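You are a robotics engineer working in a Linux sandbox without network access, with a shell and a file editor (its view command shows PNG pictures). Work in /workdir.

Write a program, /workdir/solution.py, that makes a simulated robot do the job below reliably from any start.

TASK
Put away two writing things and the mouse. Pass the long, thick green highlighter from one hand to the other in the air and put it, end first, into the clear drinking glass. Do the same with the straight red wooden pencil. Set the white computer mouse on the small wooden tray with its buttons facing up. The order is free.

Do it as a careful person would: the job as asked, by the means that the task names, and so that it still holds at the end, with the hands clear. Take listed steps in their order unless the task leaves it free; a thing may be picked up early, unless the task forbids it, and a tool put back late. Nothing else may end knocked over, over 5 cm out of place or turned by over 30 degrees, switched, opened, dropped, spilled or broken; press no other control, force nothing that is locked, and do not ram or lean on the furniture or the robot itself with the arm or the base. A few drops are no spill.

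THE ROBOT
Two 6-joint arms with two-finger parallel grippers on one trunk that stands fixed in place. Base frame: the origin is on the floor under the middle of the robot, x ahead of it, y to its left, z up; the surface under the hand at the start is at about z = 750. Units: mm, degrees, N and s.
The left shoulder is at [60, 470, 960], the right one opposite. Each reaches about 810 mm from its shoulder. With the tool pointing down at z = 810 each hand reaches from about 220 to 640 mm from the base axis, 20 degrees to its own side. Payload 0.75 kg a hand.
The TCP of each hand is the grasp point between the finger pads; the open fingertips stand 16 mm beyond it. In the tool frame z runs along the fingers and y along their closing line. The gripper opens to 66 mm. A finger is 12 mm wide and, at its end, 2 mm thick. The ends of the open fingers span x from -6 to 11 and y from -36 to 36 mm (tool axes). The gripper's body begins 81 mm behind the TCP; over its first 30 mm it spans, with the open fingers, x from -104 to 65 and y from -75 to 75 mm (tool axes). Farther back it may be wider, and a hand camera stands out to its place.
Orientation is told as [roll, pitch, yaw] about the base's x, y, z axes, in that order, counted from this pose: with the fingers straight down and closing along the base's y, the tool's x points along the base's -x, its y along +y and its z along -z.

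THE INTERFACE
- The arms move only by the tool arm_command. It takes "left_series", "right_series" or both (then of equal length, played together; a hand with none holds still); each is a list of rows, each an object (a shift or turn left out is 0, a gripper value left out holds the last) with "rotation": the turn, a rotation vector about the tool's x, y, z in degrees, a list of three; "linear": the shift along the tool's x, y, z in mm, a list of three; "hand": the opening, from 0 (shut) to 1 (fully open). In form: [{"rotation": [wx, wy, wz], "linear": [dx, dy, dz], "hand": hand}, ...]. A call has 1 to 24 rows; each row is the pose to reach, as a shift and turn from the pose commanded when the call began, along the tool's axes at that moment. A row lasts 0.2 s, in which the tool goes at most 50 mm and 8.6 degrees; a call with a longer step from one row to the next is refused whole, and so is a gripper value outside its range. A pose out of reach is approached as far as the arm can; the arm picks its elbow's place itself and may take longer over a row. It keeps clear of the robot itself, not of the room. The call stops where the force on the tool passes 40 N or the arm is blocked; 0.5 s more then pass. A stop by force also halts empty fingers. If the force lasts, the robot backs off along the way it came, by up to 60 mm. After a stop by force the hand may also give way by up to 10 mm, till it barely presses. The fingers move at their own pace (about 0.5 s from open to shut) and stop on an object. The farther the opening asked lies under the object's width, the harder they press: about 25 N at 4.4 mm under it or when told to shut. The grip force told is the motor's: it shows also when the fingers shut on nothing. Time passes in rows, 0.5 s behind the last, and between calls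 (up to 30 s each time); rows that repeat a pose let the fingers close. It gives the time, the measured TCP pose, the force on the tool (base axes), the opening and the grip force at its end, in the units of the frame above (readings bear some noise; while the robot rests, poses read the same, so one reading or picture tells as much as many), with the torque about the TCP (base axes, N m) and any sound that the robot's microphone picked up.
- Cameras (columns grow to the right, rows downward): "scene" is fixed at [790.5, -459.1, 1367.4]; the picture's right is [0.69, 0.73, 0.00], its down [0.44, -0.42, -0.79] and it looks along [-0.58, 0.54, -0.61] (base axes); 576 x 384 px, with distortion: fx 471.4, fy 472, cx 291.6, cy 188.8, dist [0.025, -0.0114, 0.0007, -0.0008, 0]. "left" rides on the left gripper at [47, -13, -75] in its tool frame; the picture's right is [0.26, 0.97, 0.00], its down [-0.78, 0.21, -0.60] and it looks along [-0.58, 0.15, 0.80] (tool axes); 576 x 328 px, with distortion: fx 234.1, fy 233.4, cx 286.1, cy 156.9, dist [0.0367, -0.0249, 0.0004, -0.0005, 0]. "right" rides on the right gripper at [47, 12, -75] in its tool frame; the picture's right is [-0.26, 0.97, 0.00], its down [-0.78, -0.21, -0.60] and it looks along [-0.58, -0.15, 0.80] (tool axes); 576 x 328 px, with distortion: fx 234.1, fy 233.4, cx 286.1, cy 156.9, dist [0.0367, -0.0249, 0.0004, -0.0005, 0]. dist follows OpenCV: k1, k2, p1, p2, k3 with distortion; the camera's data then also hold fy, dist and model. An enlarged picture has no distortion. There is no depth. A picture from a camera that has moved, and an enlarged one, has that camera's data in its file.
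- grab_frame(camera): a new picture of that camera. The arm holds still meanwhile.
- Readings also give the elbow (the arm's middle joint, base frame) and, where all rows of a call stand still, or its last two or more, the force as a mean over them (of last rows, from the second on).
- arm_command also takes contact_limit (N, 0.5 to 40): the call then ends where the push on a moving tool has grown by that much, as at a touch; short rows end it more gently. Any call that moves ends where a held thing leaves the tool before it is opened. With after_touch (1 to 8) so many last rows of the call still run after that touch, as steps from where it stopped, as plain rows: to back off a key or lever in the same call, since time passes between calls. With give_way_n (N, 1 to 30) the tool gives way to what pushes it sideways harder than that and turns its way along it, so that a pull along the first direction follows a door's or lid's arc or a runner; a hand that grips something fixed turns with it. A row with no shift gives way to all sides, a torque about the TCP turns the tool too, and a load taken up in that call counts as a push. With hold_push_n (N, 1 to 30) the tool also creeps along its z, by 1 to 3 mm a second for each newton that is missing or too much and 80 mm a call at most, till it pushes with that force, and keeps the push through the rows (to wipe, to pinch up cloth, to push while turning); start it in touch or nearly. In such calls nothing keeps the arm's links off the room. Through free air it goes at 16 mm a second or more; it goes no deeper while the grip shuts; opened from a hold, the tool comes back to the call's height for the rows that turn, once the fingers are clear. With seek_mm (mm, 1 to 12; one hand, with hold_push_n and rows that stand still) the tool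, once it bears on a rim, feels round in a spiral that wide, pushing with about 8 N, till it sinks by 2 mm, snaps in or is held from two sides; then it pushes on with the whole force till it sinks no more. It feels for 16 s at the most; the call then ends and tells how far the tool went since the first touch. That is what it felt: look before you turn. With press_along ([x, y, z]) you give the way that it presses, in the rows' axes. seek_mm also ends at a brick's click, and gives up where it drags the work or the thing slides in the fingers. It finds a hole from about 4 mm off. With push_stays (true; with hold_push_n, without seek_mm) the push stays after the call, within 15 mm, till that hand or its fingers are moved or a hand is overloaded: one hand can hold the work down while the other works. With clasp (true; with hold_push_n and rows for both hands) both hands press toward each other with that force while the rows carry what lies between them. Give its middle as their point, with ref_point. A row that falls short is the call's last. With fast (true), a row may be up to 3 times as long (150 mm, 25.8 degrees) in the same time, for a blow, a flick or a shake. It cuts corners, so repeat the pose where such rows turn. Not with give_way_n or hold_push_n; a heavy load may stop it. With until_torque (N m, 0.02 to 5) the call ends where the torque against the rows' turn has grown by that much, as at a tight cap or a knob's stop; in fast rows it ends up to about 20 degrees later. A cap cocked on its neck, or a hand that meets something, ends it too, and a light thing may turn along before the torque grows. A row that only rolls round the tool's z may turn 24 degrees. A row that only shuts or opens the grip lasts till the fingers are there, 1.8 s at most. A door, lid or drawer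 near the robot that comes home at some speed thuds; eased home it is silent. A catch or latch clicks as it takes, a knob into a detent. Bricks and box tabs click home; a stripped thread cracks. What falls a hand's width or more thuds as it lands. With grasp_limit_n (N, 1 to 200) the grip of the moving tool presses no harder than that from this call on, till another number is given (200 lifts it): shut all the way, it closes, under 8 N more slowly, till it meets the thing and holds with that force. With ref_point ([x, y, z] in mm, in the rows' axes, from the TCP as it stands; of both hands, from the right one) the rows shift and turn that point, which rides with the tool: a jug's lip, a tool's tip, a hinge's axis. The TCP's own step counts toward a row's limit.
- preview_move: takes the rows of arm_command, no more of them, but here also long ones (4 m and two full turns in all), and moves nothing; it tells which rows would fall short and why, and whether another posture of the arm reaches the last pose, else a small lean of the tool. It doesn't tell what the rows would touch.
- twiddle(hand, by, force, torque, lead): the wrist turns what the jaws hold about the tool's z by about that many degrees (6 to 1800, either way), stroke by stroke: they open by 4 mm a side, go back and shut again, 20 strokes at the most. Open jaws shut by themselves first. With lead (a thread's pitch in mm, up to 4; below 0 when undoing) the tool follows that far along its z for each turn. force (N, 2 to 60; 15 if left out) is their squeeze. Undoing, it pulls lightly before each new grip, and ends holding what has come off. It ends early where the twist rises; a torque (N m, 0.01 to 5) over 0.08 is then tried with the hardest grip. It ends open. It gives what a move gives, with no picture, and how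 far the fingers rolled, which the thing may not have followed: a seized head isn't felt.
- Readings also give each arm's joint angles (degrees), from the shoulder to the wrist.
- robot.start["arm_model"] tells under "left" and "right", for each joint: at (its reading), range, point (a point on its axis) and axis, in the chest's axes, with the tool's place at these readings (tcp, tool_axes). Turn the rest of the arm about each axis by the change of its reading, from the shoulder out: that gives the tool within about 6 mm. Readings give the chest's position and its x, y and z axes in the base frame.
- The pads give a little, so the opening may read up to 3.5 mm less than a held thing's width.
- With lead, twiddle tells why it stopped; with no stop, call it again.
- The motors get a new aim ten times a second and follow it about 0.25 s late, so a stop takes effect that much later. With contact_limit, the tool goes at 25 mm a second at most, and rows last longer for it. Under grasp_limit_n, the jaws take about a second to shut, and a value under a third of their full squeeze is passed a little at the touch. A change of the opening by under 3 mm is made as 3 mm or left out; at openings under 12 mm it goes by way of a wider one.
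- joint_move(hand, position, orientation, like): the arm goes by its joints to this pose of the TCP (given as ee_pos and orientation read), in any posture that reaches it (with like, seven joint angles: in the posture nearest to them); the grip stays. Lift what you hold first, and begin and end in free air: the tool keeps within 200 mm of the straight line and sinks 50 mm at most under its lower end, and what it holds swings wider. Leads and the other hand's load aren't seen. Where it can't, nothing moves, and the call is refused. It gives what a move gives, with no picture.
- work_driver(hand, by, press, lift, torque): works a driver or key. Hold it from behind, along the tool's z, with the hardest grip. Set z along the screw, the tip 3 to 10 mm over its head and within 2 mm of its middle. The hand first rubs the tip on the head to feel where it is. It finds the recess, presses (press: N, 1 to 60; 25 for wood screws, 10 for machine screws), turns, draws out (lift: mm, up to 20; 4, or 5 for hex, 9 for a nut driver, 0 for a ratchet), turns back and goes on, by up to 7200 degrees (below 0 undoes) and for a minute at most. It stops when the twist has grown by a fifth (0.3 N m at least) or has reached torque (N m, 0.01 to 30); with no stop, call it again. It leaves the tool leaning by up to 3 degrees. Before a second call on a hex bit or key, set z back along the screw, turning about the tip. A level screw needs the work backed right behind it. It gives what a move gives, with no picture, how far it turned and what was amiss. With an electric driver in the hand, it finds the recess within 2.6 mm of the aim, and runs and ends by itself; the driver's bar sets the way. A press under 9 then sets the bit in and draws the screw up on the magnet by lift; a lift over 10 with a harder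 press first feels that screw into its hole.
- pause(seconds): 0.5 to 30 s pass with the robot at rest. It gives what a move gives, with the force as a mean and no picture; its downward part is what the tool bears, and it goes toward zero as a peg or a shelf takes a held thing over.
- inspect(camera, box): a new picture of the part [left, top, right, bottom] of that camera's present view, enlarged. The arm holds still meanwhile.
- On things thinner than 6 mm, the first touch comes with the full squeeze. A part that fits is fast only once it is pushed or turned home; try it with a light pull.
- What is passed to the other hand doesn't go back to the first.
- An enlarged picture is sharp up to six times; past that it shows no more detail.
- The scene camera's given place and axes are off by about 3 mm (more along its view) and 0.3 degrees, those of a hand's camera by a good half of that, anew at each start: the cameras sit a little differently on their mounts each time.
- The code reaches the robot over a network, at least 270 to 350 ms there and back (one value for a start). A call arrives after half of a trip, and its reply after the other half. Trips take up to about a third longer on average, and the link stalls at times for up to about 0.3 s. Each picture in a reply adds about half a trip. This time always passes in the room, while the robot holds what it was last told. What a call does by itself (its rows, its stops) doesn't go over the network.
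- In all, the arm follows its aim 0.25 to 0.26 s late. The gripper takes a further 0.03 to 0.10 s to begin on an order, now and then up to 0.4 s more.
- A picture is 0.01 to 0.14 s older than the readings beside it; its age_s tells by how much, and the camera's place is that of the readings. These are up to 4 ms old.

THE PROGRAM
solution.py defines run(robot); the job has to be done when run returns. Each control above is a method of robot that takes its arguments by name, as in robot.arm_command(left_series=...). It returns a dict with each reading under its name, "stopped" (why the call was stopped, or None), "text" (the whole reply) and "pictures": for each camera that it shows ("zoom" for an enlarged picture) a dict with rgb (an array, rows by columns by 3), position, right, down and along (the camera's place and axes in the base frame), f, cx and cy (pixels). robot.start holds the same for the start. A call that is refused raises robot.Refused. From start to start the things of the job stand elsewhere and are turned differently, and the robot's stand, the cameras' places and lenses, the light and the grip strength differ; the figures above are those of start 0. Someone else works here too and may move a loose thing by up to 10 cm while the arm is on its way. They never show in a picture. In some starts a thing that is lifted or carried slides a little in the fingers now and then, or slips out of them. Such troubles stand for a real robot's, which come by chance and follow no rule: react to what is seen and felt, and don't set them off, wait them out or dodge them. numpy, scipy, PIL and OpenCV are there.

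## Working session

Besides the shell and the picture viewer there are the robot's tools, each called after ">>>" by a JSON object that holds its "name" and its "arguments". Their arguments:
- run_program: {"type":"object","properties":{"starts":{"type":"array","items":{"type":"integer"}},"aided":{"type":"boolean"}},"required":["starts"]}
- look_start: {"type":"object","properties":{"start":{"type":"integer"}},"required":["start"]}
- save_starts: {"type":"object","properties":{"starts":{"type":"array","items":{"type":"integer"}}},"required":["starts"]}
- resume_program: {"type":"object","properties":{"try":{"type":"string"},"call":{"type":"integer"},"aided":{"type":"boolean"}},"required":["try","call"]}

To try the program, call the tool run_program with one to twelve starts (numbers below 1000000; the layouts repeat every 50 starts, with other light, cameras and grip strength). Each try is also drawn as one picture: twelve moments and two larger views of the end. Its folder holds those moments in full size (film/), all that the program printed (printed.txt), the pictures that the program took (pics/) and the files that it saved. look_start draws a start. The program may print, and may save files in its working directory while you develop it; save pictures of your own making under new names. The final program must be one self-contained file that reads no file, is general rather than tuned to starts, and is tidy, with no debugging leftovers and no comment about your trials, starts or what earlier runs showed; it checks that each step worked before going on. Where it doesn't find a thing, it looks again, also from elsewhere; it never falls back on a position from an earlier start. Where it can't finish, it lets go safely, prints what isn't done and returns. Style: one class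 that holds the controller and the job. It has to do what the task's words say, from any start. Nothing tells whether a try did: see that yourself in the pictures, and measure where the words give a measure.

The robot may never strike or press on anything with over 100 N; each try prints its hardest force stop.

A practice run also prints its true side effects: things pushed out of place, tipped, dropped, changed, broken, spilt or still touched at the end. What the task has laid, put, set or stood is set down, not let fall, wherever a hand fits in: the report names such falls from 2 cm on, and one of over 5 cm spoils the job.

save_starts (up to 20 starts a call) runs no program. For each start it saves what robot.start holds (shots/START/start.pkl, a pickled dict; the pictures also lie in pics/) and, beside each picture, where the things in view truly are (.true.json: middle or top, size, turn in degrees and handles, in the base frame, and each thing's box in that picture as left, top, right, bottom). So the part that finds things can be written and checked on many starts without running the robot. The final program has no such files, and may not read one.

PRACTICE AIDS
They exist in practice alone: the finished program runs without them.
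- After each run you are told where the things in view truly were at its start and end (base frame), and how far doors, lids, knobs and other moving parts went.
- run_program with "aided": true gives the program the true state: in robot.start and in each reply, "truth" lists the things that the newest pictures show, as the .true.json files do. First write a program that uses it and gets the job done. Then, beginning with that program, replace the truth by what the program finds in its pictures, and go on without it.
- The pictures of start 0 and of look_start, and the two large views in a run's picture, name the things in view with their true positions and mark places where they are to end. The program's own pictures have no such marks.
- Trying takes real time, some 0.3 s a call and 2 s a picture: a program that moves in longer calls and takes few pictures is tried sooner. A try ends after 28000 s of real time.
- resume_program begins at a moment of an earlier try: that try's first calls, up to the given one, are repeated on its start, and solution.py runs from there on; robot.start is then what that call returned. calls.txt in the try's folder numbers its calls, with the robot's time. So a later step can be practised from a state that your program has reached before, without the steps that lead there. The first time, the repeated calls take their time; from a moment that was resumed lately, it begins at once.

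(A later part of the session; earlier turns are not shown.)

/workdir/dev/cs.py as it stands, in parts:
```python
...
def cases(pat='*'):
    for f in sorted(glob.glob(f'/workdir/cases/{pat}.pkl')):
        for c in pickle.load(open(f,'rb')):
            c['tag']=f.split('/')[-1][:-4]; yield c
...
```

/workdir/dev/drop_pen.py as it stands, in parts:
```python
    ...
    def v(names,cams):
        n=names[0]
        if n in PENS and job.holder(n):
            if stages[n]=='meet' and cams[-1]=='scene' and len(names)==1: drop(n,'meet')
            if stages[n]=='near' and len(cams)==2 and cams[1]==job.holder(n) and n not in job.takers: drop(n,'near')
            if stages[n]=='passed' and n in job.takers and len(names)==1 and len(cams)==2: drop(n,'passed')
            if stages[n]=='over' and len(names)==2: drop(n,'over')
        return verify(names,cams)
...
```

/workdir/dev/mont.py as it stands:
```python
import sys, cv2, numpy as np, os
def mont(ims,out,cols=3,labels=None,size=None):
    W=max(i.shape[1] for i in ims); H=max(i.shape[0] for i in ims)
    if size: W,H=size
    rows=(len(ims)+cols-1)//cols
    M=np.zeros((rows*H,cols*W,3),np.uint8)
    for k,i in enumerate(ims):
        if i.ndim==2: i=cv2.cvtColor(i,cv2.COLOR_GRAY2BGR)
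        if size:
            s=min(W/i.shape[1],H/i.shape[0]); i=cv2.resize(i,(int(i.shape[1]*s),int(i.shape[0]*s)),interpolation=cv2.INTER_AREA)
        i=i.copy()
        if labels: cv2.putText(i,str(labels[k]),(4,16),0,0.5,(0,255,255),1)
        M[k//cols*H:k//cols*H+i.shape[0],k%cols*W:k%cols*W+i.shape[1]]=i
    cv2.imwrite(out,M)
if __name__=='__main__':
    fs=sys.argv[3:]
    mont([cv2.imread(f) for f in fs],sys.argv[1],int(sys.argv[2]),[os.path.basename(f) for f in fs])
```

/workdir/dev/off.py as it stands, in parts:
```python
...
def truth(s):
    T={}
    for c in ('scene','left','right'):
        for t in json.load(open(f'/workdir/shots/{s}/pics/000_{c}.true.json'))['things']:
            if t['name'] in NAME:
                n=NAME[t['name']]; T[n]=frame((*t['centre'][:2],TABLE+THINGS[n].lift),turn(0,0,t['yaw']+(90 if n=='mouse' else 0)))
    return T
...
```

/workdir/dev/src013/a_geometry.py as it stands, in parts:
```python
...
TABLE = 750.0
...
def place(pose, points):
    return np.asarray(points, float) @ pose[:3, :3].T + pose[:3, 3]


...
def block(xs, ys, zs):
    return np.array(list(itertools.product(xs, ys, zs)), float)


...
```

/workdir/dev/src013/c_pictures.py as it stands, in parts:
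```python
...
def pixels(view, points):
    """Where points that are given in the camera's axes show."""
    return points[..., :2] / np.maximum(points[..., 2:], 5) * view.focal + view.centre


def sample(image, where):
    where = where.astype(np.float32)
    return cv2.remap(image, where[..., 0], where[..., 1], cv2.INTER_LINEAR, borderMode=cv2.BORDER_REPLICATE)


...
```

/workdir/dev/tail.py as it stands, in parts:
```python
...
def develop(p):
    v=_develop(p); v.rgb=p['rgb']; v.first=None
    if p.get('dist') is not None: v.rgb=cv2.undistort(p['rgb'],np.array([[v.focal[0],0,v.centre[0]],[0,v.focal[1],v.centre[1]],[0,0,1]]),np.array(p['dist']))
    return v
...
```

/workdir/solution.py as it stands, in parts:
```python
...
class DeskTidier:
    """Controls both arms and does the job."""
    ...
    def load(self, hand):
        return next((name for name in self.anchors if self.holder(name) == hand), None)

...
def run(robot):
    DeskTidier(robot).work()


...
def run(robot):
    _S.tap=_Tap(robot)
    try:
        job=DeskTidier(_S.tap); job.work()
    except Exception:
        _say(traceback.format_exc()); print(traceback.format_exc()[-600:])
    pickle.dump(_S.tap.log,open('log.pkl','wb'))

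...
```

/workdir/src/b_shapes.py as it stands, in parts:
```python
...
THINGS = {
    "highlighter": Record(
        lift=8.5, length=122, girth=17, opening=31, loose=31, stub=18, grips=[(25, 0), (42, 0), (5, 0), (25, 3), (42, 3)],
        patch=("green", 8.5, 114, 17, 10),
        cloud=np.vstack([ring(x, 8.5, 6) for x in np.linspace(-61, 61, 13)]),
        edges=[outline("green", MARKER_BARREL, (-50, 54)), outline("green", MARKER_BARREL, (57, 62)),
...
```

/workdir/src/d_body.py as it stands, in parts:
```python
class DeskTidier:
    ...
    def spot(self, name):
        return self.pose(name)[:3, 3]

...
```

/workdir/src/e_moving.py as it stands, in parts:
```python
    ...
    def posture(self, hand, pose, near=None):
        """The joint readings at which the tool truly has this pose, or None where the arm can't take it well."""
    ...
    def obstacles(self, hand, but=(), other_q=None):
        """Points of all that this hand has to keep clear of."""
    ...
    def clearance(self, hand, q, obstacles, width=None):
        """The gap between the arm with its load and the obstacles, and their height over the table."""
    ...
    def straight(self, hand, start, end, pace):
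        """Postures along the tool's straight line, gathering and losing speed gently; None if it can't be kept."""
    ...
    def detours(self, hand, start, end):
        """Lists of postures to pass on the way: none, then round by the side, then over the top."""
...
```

```bash
cd /workdir; for s in 18 28; do echo == $s; grep -n -B14 -A26 "can't get there" runs/019_start$s/dbg.txt | cut -c1-210 | grep -v "held\|adopt" | head -44; done
```

```text
== 18
188-[188 392s]   see scene sur 2 glas 0.46 REJ high 1.00[0.2 0.2 0.1] mous 0.48 REJ penc 0.75[ 1.1 -1.1 -1.2] tray 0.93[ 0.2  0.1 -0. ]
190-[189 396s] slide right [ 392.8 -143.7  969. ] miss [ 1.1  0.1 -1.5] [-0.3 -0.2  0.1] q [ 25  52  58  66 119  67] w 6.1 F [2.6, 0.7, 4.3] cpu 0.0
191-[190 396s]   see left sur 0 glas 0.91[ 0.  -0.1  0.2] high 0.83[ 0.  -0.1  0.2] mous 0.82[-0.  -0.1  0.1] penc 0.82[-0.4  0.1 -0.3] tray 0.94[0.  0.  0.2]
193-[191 396s]   see scene sur 1 glas 0.49 REJ high 0.94[-0.  0.  0.] mous 0.99[-0.  0.  0.] penc 0.82[-0.   0.1 -0.5] tray 0.94[-0.  0. -0.]
195-[193 404s] slide right [ 400.2 -156.7  882.2] miss [ 0.1  1.1 -1. ] [-0.  -0.5  0.2] q [ 23  61  57  60 116  58] w 6.1 F [2.9, 1.5, -3.1] cpu 0.0
196-[194 404s]   see left sur 1 glas 0.74[-0.4  0.   0.3] high 0.86[-0.1 -0.2  0.3] mous 0.85[-0.2 -0.2  0.2] penc 0.68[-0.2  0.3  1.1] tray 0.93[-0.2 -0.1  0.2]
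198-[195 404s]   see scene sur 1 glas 0.83[ 0.1 -0.1 -0. ] high 0.96[-0. -0.  0.] mous 0.99[-0. -0.  0.] penc 0.90[-0.1  0.1  1. ] tray 0.94[-0. -0.  0.]
200-[196 407s] slide right [ 401.3 -158.7  870.2] miss [ 1.7 -0.3  0.3] [ 0.1 -0.4 -0.2] q [ 23  62  56  60 117  57] w 6.1 F [-20.4, -7.1, 5.8] cpu 0.0
201-[197 409s] grip right 24 -> 23.9 0.1
202:[197 409s]   !! slide ['right'] the right hand can't get there in a straight line
203:[197 409s]   !! insert ['pencil'] the right hand can't get there in a straight line
204-[198 412s] slide left [ 314.6   42.1 1110.5] miss [-3.1 -1.5  2.3] [ 0.2 -0.2  0.4] q [59 11 70  1 73 -6] w 65.9 F [-0.8, 1.2, -10.5] cpu 0.0
205:[198 412s]   !! slide ['right'] the right hand can't get there in a straight line
206-[201 421s] travel left [ 300.1  470.1 1080. ] miss [ 0.  -2.   1.3] [ 0.3 -0.2  0.4] q [  0 -22 109   1  94  -4] w 65.9 F [-9.7, -1.3, -10.2] cpu 0.1
207-[203 428s] travel right [ 299.9 -469.9 1080. ] miss [-0.1 -0.8 -0.5] [ 0.2 -0.1 -0.2] q [  0 -22 109  -1  93   1] w 23.9 F [10.4, 0.7, 6.3] cpu 0.1
208-[204 428s]   see scene sur 0 glas 0.69[-0.4 -0.2  0. ] high 0.97[ 0. -0. -0.] mous 0.99[ 0. -0. -0.] tray 0.98[ 0.  0. -0.]
210-[205 428s]   see scene sur 0 glas 0.67[0.1 0.  0. ] high 0.95[ 0. -0. -0.] mous 0.99[ 0. -0. -0.] tray 0.99[ 0. -0.  0.]
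212-[206 436s] travel right [ 356.4 -221.3  986.8] miss [0.4 2.6 3.6] [-0.2 -0.6 -0.2] q [ 40  -1 106   0  62  -1] w 23.9 F [-8.9, -7.9, -2.0] cpu 0.0
213-[207 436s]   see right sur 1 glas 0.95[-0.3 -0.2 -0.2] high 0.82[-0.2 -0.2 -0.3] mous 0.94[-0.1 -0.4 -0.1] tray 1.00[-0.2 -0.4 -0.2]
215-[207 436s] DONE check_home ['pencil', 'scene'] cpu 4
216-[207 436s] DONE recover ['pencil'] cpu 4
217-[208 441s] travel right [ 299.9 -469.9 1080. ] miss [ 0.1  1.9 -0.2] [-0.2 -0.4 -0.5] q [  1 -22 109  -1  93   1] w 23.9 F [3.4, 1.1, -7.8] cpu 0.0
218-[209 441s]   see scene sur 0 glas 0.60 REJ mous 0.98[-0. -0. -0.] penc 0.03 REJ tray 0.89[-0. -0.  0.]
220-[209 441s] DONE check_home ['highlighter', 'scene'] cpu 2
221-[210 441s]   see scene sur 0 glas 0.66[-0.  -0.1  0. ] high 0.95[0.4 0.6 0.7] mous 0.98[ 0. -0. -0.] tray 0.99[ 0. -0.  0.]
223-[211 441s]   see scene sur 0 glas 0.67[-0. -0.  0.] high 0.95[0.4 0.5 0.6] mous 0.99[ 0. -0. -0.] tray 0.99[ 0. -0.  0.]
225-[212 451s] travel right [ 356.4 -221.3  986.8] miss [0.5 0.5 2.6] [-0.  -0.5 -0.1] q [ 40  -1 106   0  62  -1] w 23.9 F [-8.1, -8.0, -2.0] cpu 0.0
226-[213 451s]   see right sur 1 glas 0.95[-0.1 -0.6 -0.4] high 0.71[-1.  -0.2 -0.9] mous 1.00[-0.  -0.5 -0.3] tray 1.00[-0.2 -0.6 -0.4]
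228-[213 451s] DONE check_home ['pencil', 'scene'] cpu 4
== 28
239-[231 501s]   see scene sur 4 glas 1.00[-0.1 -0.7 -0. ] high 0.62[-0.2 -0.3  0.3] penc 0.89[-1.2  1.   0.7] tray 1.00[ 0.1 -0.2  0. ]
241-[232 505s] slide right [ 460.  -300.7  958.2] miss [ 1.4  0.1 -0.7] [-0.1 -0.5 -0.2] q [  0  45  80  70 115  31] w 5.4 F [-16.4, -1.7, 4.4] cpu 0.0
242-[233 505s]   see left sur 1 glas 0.68[ 0.  -0.1 -0.2] high 0.86[-0.1  0.1 -0.1] penc 0.90[-0.4 -0.   0.9]
244-[234 505s]   see scene sur 1 glas 1.00[ 0. -0. -0.] high 0.59 REJ penc 0.86[-0.5  0.7  0.3] tray 1.00[ 0.  -0.1  0. ]
246-[236 512s] slide right [ 485.  -286.4  875.4] miss [ 0.7  0.1 -0.1] [-0.1 -0.1  0. ] q [  1  60  69  70 113  28] w 5.4 F [15.3, 1.5, -9.9] cpu 0.0
247-[237 512s]   see left sur 0 glas 0.62[0.  0.1 0. ] high 0.86[-0. -0. -0.] penc 1.00[0.7 0.3 0.5]
249-[238 512s]   see scene sur 2 glas 1.00[-0. -0.  0.] high 0.62[ 0. -0.  0.] penc 0.68[-0.3 -0.6  0.8] tray 1.00[ 0.1 -0.1 -0. ]
251-[239 515s] slide right [ 488.5 -284.3  864. ] miss [ 1.4 -0.2 -0.1] [-0.  -0.4  0.1] q [  2  62  66  70 113  28] w 5.4 F [-20.9, -2.0, 9.6] cpu 0.0
252-[240 518s] grip right 24 -> 24.3 0.0
253:[240 518s]   !! slide ['right'] the right hand can't get there in a straight line
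254:[240 518s]   !! insert ['pencil'] the right hand can't get there in a straight line
255-[241 521s] slide left [396.6 -77.2 999.5] miss [-1.9 -0.5 -0.5] [0.4 0.3 0.2] q [60 37 54 -2 53 -1] w 65.9 F [14.4, -26.2, 2.1] cpu 0.0
256:[241 521s]   !! slide ['right'] the right hand can't get there in a straight line
257-[244 531s] travel left [ 300.1  469.9 1080.1] miss [0.1 0.3 2.8] [ 0.2 -0.2  0.2] q [  1 -22 108  -3  94   0] w 65.9 F [-9.9, -1.0, -10.0] cpu 0.1
258-[246 538s] travel right [ 300.1 -470.1 1080.1] miss [ 0.7  0.2 -0.2] [ 0.3 -0.1 -0.4] q [  1 -22 109  -1  95  -1] w 24.3 F [13.0, -1.0, 6.9] cpu 0.1
259-[247 538s]   see scene sur 0 glas 0.97[ 0.2 -0.1  0. ] high 0.68[ 0.  -0.1  0. ] tray 1.00[ 0. -0. -0.]
261-[247 538s] DONE check_home ['pencil', 'scene'] cpu 1
262-[247 538s] DONE recover ['pencil'] cpu 1
263-[248 538s]   see scene sur 0 glas 0.97[-0.2  0.2 -0. ] penc 0.80[-0.1 -0.1 -0.1] tray 1.00[ 0. -0. -0.]
265-[249 538s]   see scene sur 0 glas 0.97[ 0. -0. -0.] penc 0.80[-0.1 -0.1 -0.1] tray 1.00[ 0. -0. -0.]
267-[250 548s] travel right [ 418.9 -297.5  986.8] miss [0.3 0.2 3.1] [-0.1 -0.4 -0. ] q [ 26   1 104   0  64  -3] w 24.3 F [-12.7, -6.5, -4.3] cpu 0.0
268-[251 548s]   see right sur 2 glas 0.62[ 0.1 -0.3  0.6] mous 0.73[ 0.3 -1.   1.1] penc 0.11 REJ
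270-[251 548s] DONE check_home ['highlighter', 'scene'] cpu 4
271-[252 548s]   see scene sur 2 glas 0.97[ 0.5 -0.8 -0. ] high 0.62[-2.9 -2.2  5.5] tray 1.00[ 0. -0. -0.]
273-[252 548s] DONE check_home ['pencil', 'scene'] cpu 1
```

View /workdir/runs/019_start0/film.png

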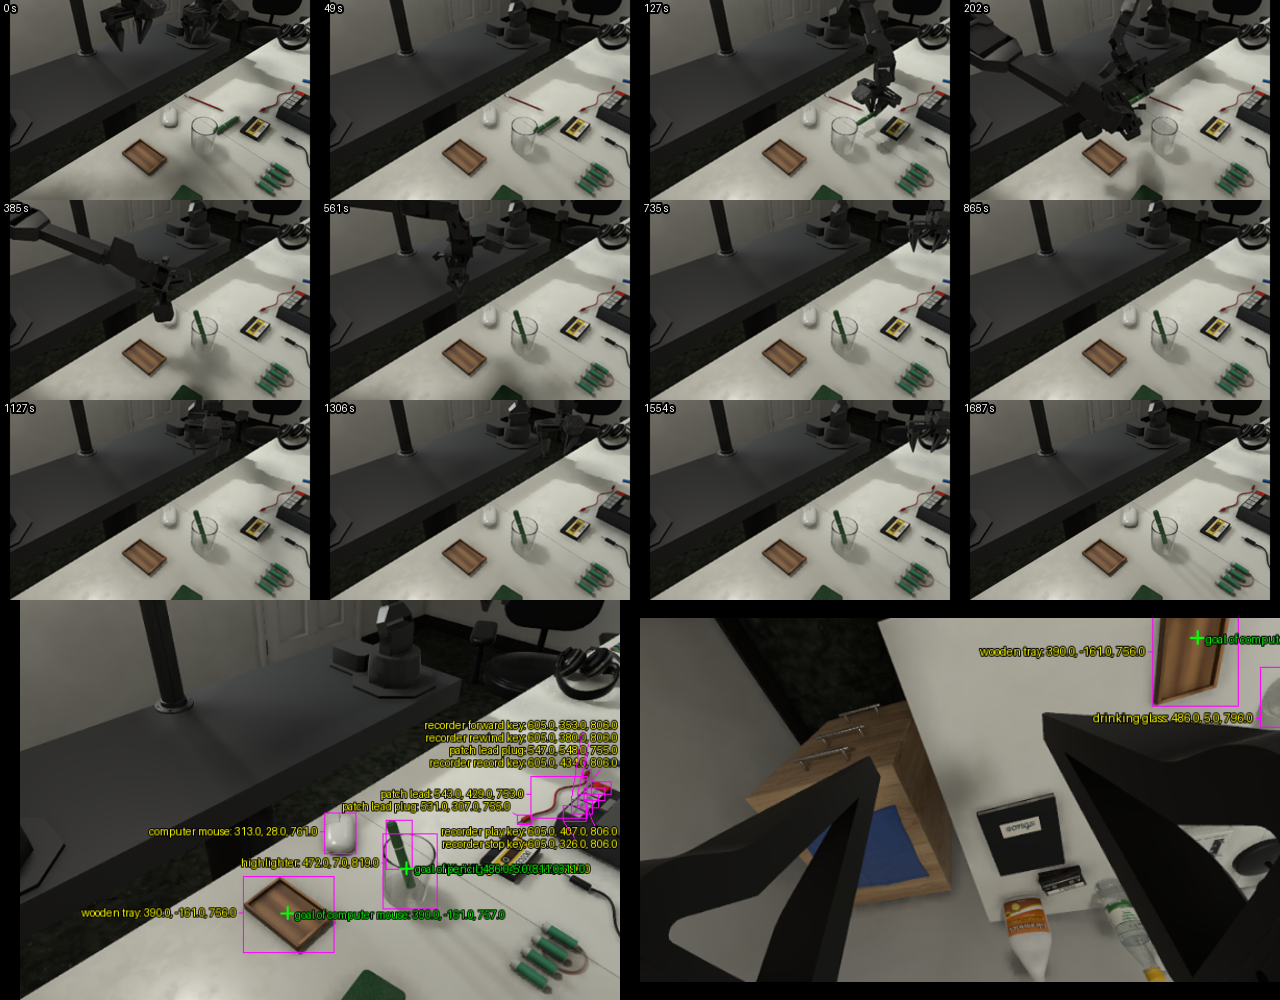

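```bash
cd /workdir; cat dev/replay.py; echo ------; cat dev/k2.py; ls runs/019_start26/pics | head; ls dev
```

```text
"""replay.py RUN SRCDIR : replays a run with the source that made it and saves the state before each absorb/adopt"""
import sys,glob,json,pickle,copy,os,numpy as np
from PIL import Image
def load_pic(f):
    p=json.load(open(f[:-4]+'.json')); p['rgb']=np.array(Image.open(f).convert('RGB')); return p
if __name__=='__main__':
    src=''.join(open(f).read() for f in sorted(glob.glob(sys.argv[2]+'/[a-g]_*.py'))); exec(src)
    class Refused(Exception): pass
    class End(BaseException): pass
    class Fake:
        def __init__(s,d):
            s.log=pickle.load(open(d+'/log.pkl','rb')); s.start=s.log[0][2]; s.n=0; s.Refused=Refused
            s.files=[f for f in sorted(glob.glob(d+'/pics/*.png')) if '/000_' not in f]; s.k=0; s.truth=None
        def __getattr__(s,k):
            def f(**kw):
                s.n+=1
                if s.n>=len(s.log) or s.log[s.n][0]!=k: raise End(f'{s.n} {k}')
                r=dict(s.log[s.n][2])
                if k in('grab_frame','inspect'):
                    s.file=s.files[s.k]; s.k+=1; r['pictures']={'zoom' if k=='inspect' else kw['camera']:load_pic(s.file)}; s.truth=r.get('truth')
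                return r
            return f
    for d in sorted(glob.glob(f'/workdir/runs/{int(sys.argv[1]):03d}_start*')):
        R=Fake(d); job=DeskTidier(R); cases=[]
        orig=DeskTidier.absorb
        def absorb(view,names,job=job):
            cases.append(dict(n=R.n,file=R.file,camera=view.camera,names=list(names),truth=R.truth,
                state=copy.deepcopy({k:v for k,v in vars(job).items() if k in('arms','mean','cov','anchors','slots','done','takers')}),
                reading={k:v for k,v in job.reading.items() if 'grip' in k}))
            return orig(job,view,names)
        job.absorb=absorb
        try: job.work()
        except End as e: print('diverged',e)
        print(d,len(cases),R.n,len(R.log)); pickle.dump(cases,open('cases/'+os.path.basename(d)+'.pkl','wb'))
------
from off import *
for S in map(int,sys.argv[1:]):
    st=pickle.load(open(f'/workdir/shots/{S}/start.pkl','rb')); c=DeskTidier(Record(start=st)); T=truth(S)
    for k in T: c.lay(k,T[k])
    for h in HANDS: c.arms[h].q=c.posture(h,c.parking(h))
    t=time.time(); out=[]
    try:
        h,g=c.plan_grasp('mouse',HANDS,lambda hand,it:min(*c.seat_costs(hand,it),RELAY_COST))
        out.append('mouse %s tilt %d q %s seat %s %.1fs'%(h,np.degrees(np.arccos(-g[2,2])),c.posture(h,c.pose('mouse')@g).round().astype(int),np.round(c.seat_costs(h,inv(g)),1),time.time()-t))
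    except RuntimeError as e: out.append(str(e))
    c.lay('mouse',c.seats()[0])
    for n in PENS:
      try:
        t=time.time(); h,g=c.plan_grasp(n,['left'],lambda *a:0); c.arms[h].q=c.posture(h,c.pose(n)@g)
        o='%s tilt %d q %s'%(n[:4],np.degrees(np.arccos(-g[2,2])),c.arms[h].q.round().astype(int))
        c.attach(n,h,inv(g),PAD,GRIPPED); c.reading=dict(c.reading,left_grip_width=THINGS[n].girth)
        pen,clasp=c.plan_meeting(n); e=pen@c.far_end(n); o+=' | meet %s yaw %d qg %s qt %s %.1fs'%(e[:3,3].round(),heading(e[:3,0]),c.posture(h,pen@g).round().astype(int),c.posture('right',pen@clasp).round().astype(int),time.time()-t)
        c.arms[h].q=c.posture(h,c.parking(h)); c.attach(n,'right',inv(clasp),PAD,GRIPPED); t=time.time()
        way=c.plan_insertion(n,'right',inv(clasp)); W=frame(c.spot('glass'))@way@inv(c.far_end(n))
        q=c.posture('right',W@clasp)
        o+=' | ins az %d lean %d q %s gap %s %.1fs'%(heading(-way[:3,0]),np.degrees(np.arccos(-way[2,0])),q.round().astype(int),c.clearance('right',q,c.obstacles('right',[n,'left']),31).round(),time.time()-t)
        c.lay(n,max(c.home_poses(n),key=lambda p:p[:3,0]@W[:3,0])); c.done.add(n); assert c.is_home(n)
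        out.append(o)
      except (RuntimeError,TypeError) as e: out.append(n+' FAIL '+str(e)); c.anchors.pop(n)
    print(S,'\n   '.join(out))
000_left.json
000_left.png
000_right.json
000_right.png
000_scene.json
000_scene.png
003_scene.json
003_scene.png
004_zoom.json
004_zoom.png
_src.py
a.png
b.png
b1.py
b2.py
base.py
c.py
cal.pkl
collect007.py
cs.py
drop_mouse.py
drop_pen.py
err0.pkl
err4.pkl
fing.py
fr2.py
fric.py
g1.py
k1.py
k2.py
kin.py
lagdata.py
lib.py
m0.png
m18.png
m9.png
mont.py
off.py
ortho.py
p1.py
p2.py
p3.py
replay.py
s.py
shape.py
sol_017.py
src013
summ.py
t.py
t1.py
t2.py
t3.py
t4.py
t5.py
t6.py
t7.py
tail.py
vis.py
```

```bash
cd /workdir; mkdir -p /tmp/rp; cat > dev/snap.py <<'E'
"""snap.py RUNDIR : replays a run with its own solution.py; saves the state before each travel as cases/<run>_travel.pkl"""
import sys,glob,json,pickle,copy,os,numpy as np
from PIL import Image
d=os.path.abspath(sys.argv[1]); os.makedirs('/tmp/rp/'+os.path.basename(d),exist_ok=True); os.chdir('/tmp/rp/'+os.path.basename(d))
def load_pic(f):
    p=json.load(open(f[:-4]+'.json')); p['rgb']=np.array(Image.open(f).convert('RGB')); return p
exec(open(d+'/solution.py').read())
class Refused(Exception): pass
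class End(BaseException): pass
class Fake:
    def __init__(s,d):
        s.log=pickle.load(open(d+'/log.pkl','rb')); s.start=s.log[0][2]; s.n=0; s.Refused=Refused
        s.files=[f for f in sorted(glob.glob(d+'/pics/*.png')) if '/000_' not in f]; s.k=0
    def __getattr__(s,k):
        def f(**kw):
            s.n+=1
            if s.n>=len(s.log) or s.log[s.n][0]!=k: raise End(f'{s.n} {k}')
            r=dict(s.log[s.n][2])
            if k in('grab_frame','inspect'):
                s.file=s.files[s.k]; s.k+=1; r['pictures']={'zoom' if k=='inspect' else kw['camera']:load_pic(s.file)}
            return r
        return f
R=Fake(d); cases=[]; _t=DeskTidier.travel
def travel(job,hand,pose,*a):
    c=dict(n=R.n,hand=hand,pose=pose,ok=False,state=copy.deepcopy({k:v for k,v in vars(job).items() if k in('arms','mean','cov','anchors','slots','done','takers')}),
        reading={k:v for k,v in job.reading.items() if 'grip' in k}); cases.append(c)
    r=_t(job,hand,pose,*a); c['ok']=True; return r
DeskTidier.travel=travel
try: run(R)
except End as e: print('diverged',e)
print(d,len(cases),R.n,len(R.log),[c['n'] for c in cases if not c['ok']]); pickle.dump(cases,open('/workdir/cases/'+os.path.basename(d)+'_travel.pkl','wb'))
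E
nproc; for s in 26 4; do python3 dev/snap.py runs/019_start$s & done; wait; cat dev/off.py
```

```text
2
the highlighter has left the right hand
the pencil has left the right hand
the right hand has no clear way
the right hand has no clear way
the right hand has no clear way
the right hand has no clear way
the right hand has no clear way
the right hand has no clear way
done {'highlighter'}
/workdir/runs/019_start4 37 196 197 [153, 182, 183, 184, 185, 186, 187]
the highlighter has left the right hand
the pencil has left the right hand
the right hand has no clear way
the right hand has no clear way
the right hand has no clear way
the right hand has no clear way
the right hand has no clear way
the right hand has no clear way
done {'highlighter'}
/workdir/runs/019_start26 37 198 199 [155, 185, 186, 187, 188, 189, 190]
import sys,json,pickle,time; sys.path.insert(0,'/workdir/dev')
src=''.join(open(f'/workdir/src/{n}.py').read() for n in('a_geometry','b_shapes','c_pictures','d_body','e_moving','f_seeing','g_job')); exec(compile(src,'/workdir/dev/_src.py','exec')); open('/workdir/dev/_src.py','w').write(src)
from mont import mont
np.set_printoptions(suppress=True,precision=2,linewidth=200)
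NAME={'highlighter':'highlighter','pencil':'pencil','drinking glass':'glass','computer mouse':'mouse','wooden tray':'tray'}
def truth(s):
    T={}
    for c in ('scene','left','right'):
        for t in json.load(open(f'/workdir/shots/{s}/pics/000_{c}.true.json'))['things']:
            if t['name'] in NAME:
                n=NAME[t['name']]; T[n]=frame((*t['centre'][:2],TABLE+THINGS[n].lift),turn(0,0,t['yaw']+(90 if n=='mouse' else 0)))
    return T
def mkview(c,rep,cam):
    p=list(rep['pictures'].values())[0] if len(rep['pictures'])==1 else rep['pictures'][cam]
    v=develop(p); v.camera=cam; v.rgb=p['rgb']
    if p.get('dist') is not None:
        K=np.array([[v.focal[0],0,v.centre[0]],[0,v.focal[1],v.centre[1]],[0,0,1]]); v.rgb=cv2.undistort(p['rgb'],K,np.array(p['dist']))
    if cam!='scene': c.note_pose(cam,v.pose@inv(c.arms[cam].mount),c.arms[cam].q)
    return v
def draw(v,fit):
    im=v.rgb[:,:,::-1].copy()
    for e in fit.edges:
        for u,q in zip(e.where,e.quality): cv2.circle(im,(int(u[0]*8),int(u[1]*8)),6,(255,255,0) if q>.3 else (0,0,255),-1,cv2.LINE_AA,3)
    return im
```

```bash
cd /workdir; cat > dev/tr.py <<'E'
from off import *
def job_of(c):
    j=object.__new__(DeskTidier); vars(j).update(c['state']); j.reading=c['reading']; j.rng=np.random.default_rng(0); return j
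if __name__=='__main__':
  for f,n in (('019_start4',182),('019_start26',185)):
    c=[c for c in pickle.load(open(f'/workdir/cases/{f}_travel.pkl','rb')) if c['n']==n][0]; j=job_of(c); hand=c['hand']; arm=j.arms[hand]
    goal=j.posture(hand,c['pose']); obs=j.obstacles(hand)
    print(f,arm.q,goal,j.spot(hand),c['pose'][:3,3],j.spot('glass'))
    print([j.clearance(hand,q,obs) for q in (arm.q,goal)])
    for vias in j.detours(hand,arm.q,goal):
        stops=[arm.q,*vias,goal]; legs=[j.straight(hand,a,b,18) for a,b in zip(stops,stops[1:])]
        print(len(vias),[None if l is None else np.min([j.clearance(hand,q,obs) for q in l],0).round() for l in legs])
E
python3 dev/tr.py; python3 - <<'E'
import pickle
s=pickle.load(open('/workdir/shots/0/start.pkl','rb')); print(s['arm_model']['right']['range'])
E
```

```text
019_start4 [50.17 50.36 58.94  3.1  68.98 51.11] [21.94 42.05 67.53 74.75 88.99 57.48] [409.24 -38.41 805.17] [454.6  -98.12 981.11] [ 510.69 -101.34  749.92]
[array([17.63, 38.06]), array([ 34.71, 126.04])]
0 [array([ 1., 39.])]
1 [array([ 2., 39.]), array([ 35., 126.])]
1 [array([10., 46.]), array([ 4., 93.])]
2 [array([10., 46.]), array([ 8., 96.]), array([ 35., 126.])]
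1 [array([ 4., 39.]), array([ 35., 126.])]
1 [array([11., 44.]), array([ 31., 120.])]
2 [array([11., 44.]), array([ 54., 152.]), array([ 35., 126.])]
1 [array([ 3., 39.]), array([ 35., 126.])]
1 [array([ 8., 42.]), array([ 35., 126.])]
2 [array([ 8., 42.]), array([ 50., 174.]), array([ 35., 126.])]
1 [array([ 4., 39.]), array([ 35., 126.])]
1 [array([ 7., 41.]), array([ 35., 126.])]
2 [array([ 7., 41.]), array([ 54., 181.]), array([ 35., 126.])]
019_start26 [ 49.92  59.35  43.49 -16.53  88.51 124.81] [ 46.35  35.68  63.9  -50.26  73.47 -91.38] [454.37 -90.42 807.28] [ 551.15 -169.4   991.01] [ 516.85 -127.47  749.92]
[array([ 6.89, 39.04]), array([ 34.37, 125.86])]
0 [array([-6., 39.])]
1 [array([-5., 40.]), array([ 34., 126.])]
1 [array([ 3., 48.]), array([  4., 100.])]
2 [array([ 3., 48.]), array([  6., 100.]), array([ 34., 126.])]
1 [array([-7., 40.]), array([ 34., 126.])]
1 [array([ 3., 45.]), array([ 34., 125.])]
2 [array([ 3., 45.]), array([ 45., 160.]), array([ 34., 126.])]
1 [array([-3., 40.]), array([ 34., 126.])]
1 [array([ 1., 42.]), array([ 34., 126.])]
2 [array([ 1., 42.]), array([ 49., 168.]), array([ 34., 126.])]
1 [array([-2., 40.]), array([ 34., 126.])]
1 [array([ 2., 41.]), array([ 34., 126.])]
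2 [array([ 2., 41.]), array([ 50., 174.]), array([ 34., 126.])]
[[-175.0, 175.0], [-104.0, 70.0], [0.0, 0.0], [2.0, 178.0], [-175.0, 175.0], [-105.0, 126.0], [-175.0, 175.0]]
```

```bash
cd /workdir; cat > dev/edge.py <<'E'
from off import *
ims=[]
for S in range(30):
    T=truth(S); th={t['name']:t for c in('scene','left','right') for t in json.load(open(f'/workdir/shots/{S}/pics/000_{c}.true.json'))['things']}
    st=pickle.load(open(f'/workdir/shots/{S}/start.pkl','rb')); v=develop(st['pictures']['scene'])
    xs=np.arange(100,400,1.); P=block(xs,np.arange(-300,-100,10.),[TABLE]).reshape(len(xs),-1,3)
    prof=np.median(sample(v.shades['light'],pixels(v,place(inv(v.pose),P))),1)
    e=xs[np.argmax(np.gradient(gaussian_filter1d(prof,2)))]
    print(S,'edge',e,{k[:4]:th[k]['centre'][:2] for k in('sponge','cassette') if k in th},'minx',int(min(place(T[k],THINGS[k].cloud)[:,0].min() for k in T)),'glass',T['glass'][:2,3])
E
python3 dev/edge.py
```

```text
0 edge 247.0 {'cass': [565.0, 200.0]} minx 259 glass [486.   5.]
1 edge 244.0 {'spon': [590.0, -200.0], 'cass': [565.0, 200.0]} minx 284 glass [393. -76.]
2 edge 248.0 {'spon': [590.0, -200.0], 'cass': [565.0, 200.0]} minx 243 glass [498. -43.]
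3 edge 302.0 {'spon': [640.0, -300.0], 'cass': [615.0, 100.0]} minx 336 glass [566. -43.]
4 edge 247.0 {'spon': [590.0, -250.0], 'cass': [565.0, 150.0]} minx 244 glass [512. -99.]
5 edge 246.0 {'spon': [590.0, -250.0], 'cass': [565.0, 150.0]} minx 269 glass [506. -60.]
6 edge 307.0 {} minx 295 glass [531.  -4.]
7 edge 296.0 {'cass': [615.0, 150.0]} minx 342 glass [552.   0.]
8 edge 250.0 {'spon': [590.0, -200.0], 'cass': [565.0, 200.0]} minx 228 glass [493.  -2.]
9 edge 298.0 {'cass': [615.0, 100.0]} minx 329 glass [ 535. -292.]
10 edge 296.0 {'cass': [615.0, 100.0]} minx 278 glass [ 569. -147.]
11 edge 253.0 {'cass': [565.0, 150.0]} minx 252 glass [ 486. -229.]
12 edge 257.0 {'spon': [590.0, -250.0], 'cass': [565.0, 150.0]} minx 267 glass [ 480. -209.]
13 edge 252.0 {} minx 253 glass [483.  -3.]
14 edge 256.0 {'spon': [590.0, -200.0], 'cass': [565.0, 200.0]} minx 277 glass [ 489. -177.]
15 edge 254.0 {'cass': [565.0, 100.0]} minx 255 glass [493. -58.]
16 edge 253.0 {'cass': [565.0, 100.0]} minx 246 glass [460. -91.]
17 edge 247.0 {'cass': [565.0, 200.0]} minx 271 glass [ 475. -184.]
18 edge 241.0 {'cass': [565.0, 150.0]} minx 238 glass [ 413. -153.]
19 edge 300.0 {'spon': [640.0, -300.0]} minx 308 glass [ 531. -215.]
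20 edge 248.0 {'cass': [565.0, 150.0]} minx 252 glass [471. -56.]
21 edge 246.0 {'spon': [590.0, -250.0], 'cass': [565.0, 150.0]} minx 257 glass [486.   5.]
22 edge 299.0 {'cass': [615.0, 150.0]} minx 344 glass [561. -29.]
23 edge 294.0 {'cass': [615.0, 150.0]} minx 333 glass [ 568. -115.]
24 edge 202.0 {'spon': [540.0, -300.0], 'cass': [515.0, 100.0]} minx 184 glass [451. -45.]
25 edge 250.0 {'spon': [590.0, -300.0], 'cass': [565.0, 100.0]} minx 263 glass [ 486. -135.]
26 edge 295.0 {'spon': [640.0, -300.0], 'cass': [615.0, 100.0]} minx 321 glass [ 515. -126.]
27 edge 305.0 {'cass': [615.0, 200.0]} minx 303 glass [ 526. -110.]
28 edge 251.0 {'spon': [590.0, -250.0], 'cass': [565.0, 150.0]} minx 236 glass [ 486. -246.]
29 edge 299.0 {'spon': [640.0, -200.0]} minx 300 glass [510.   6.]
```

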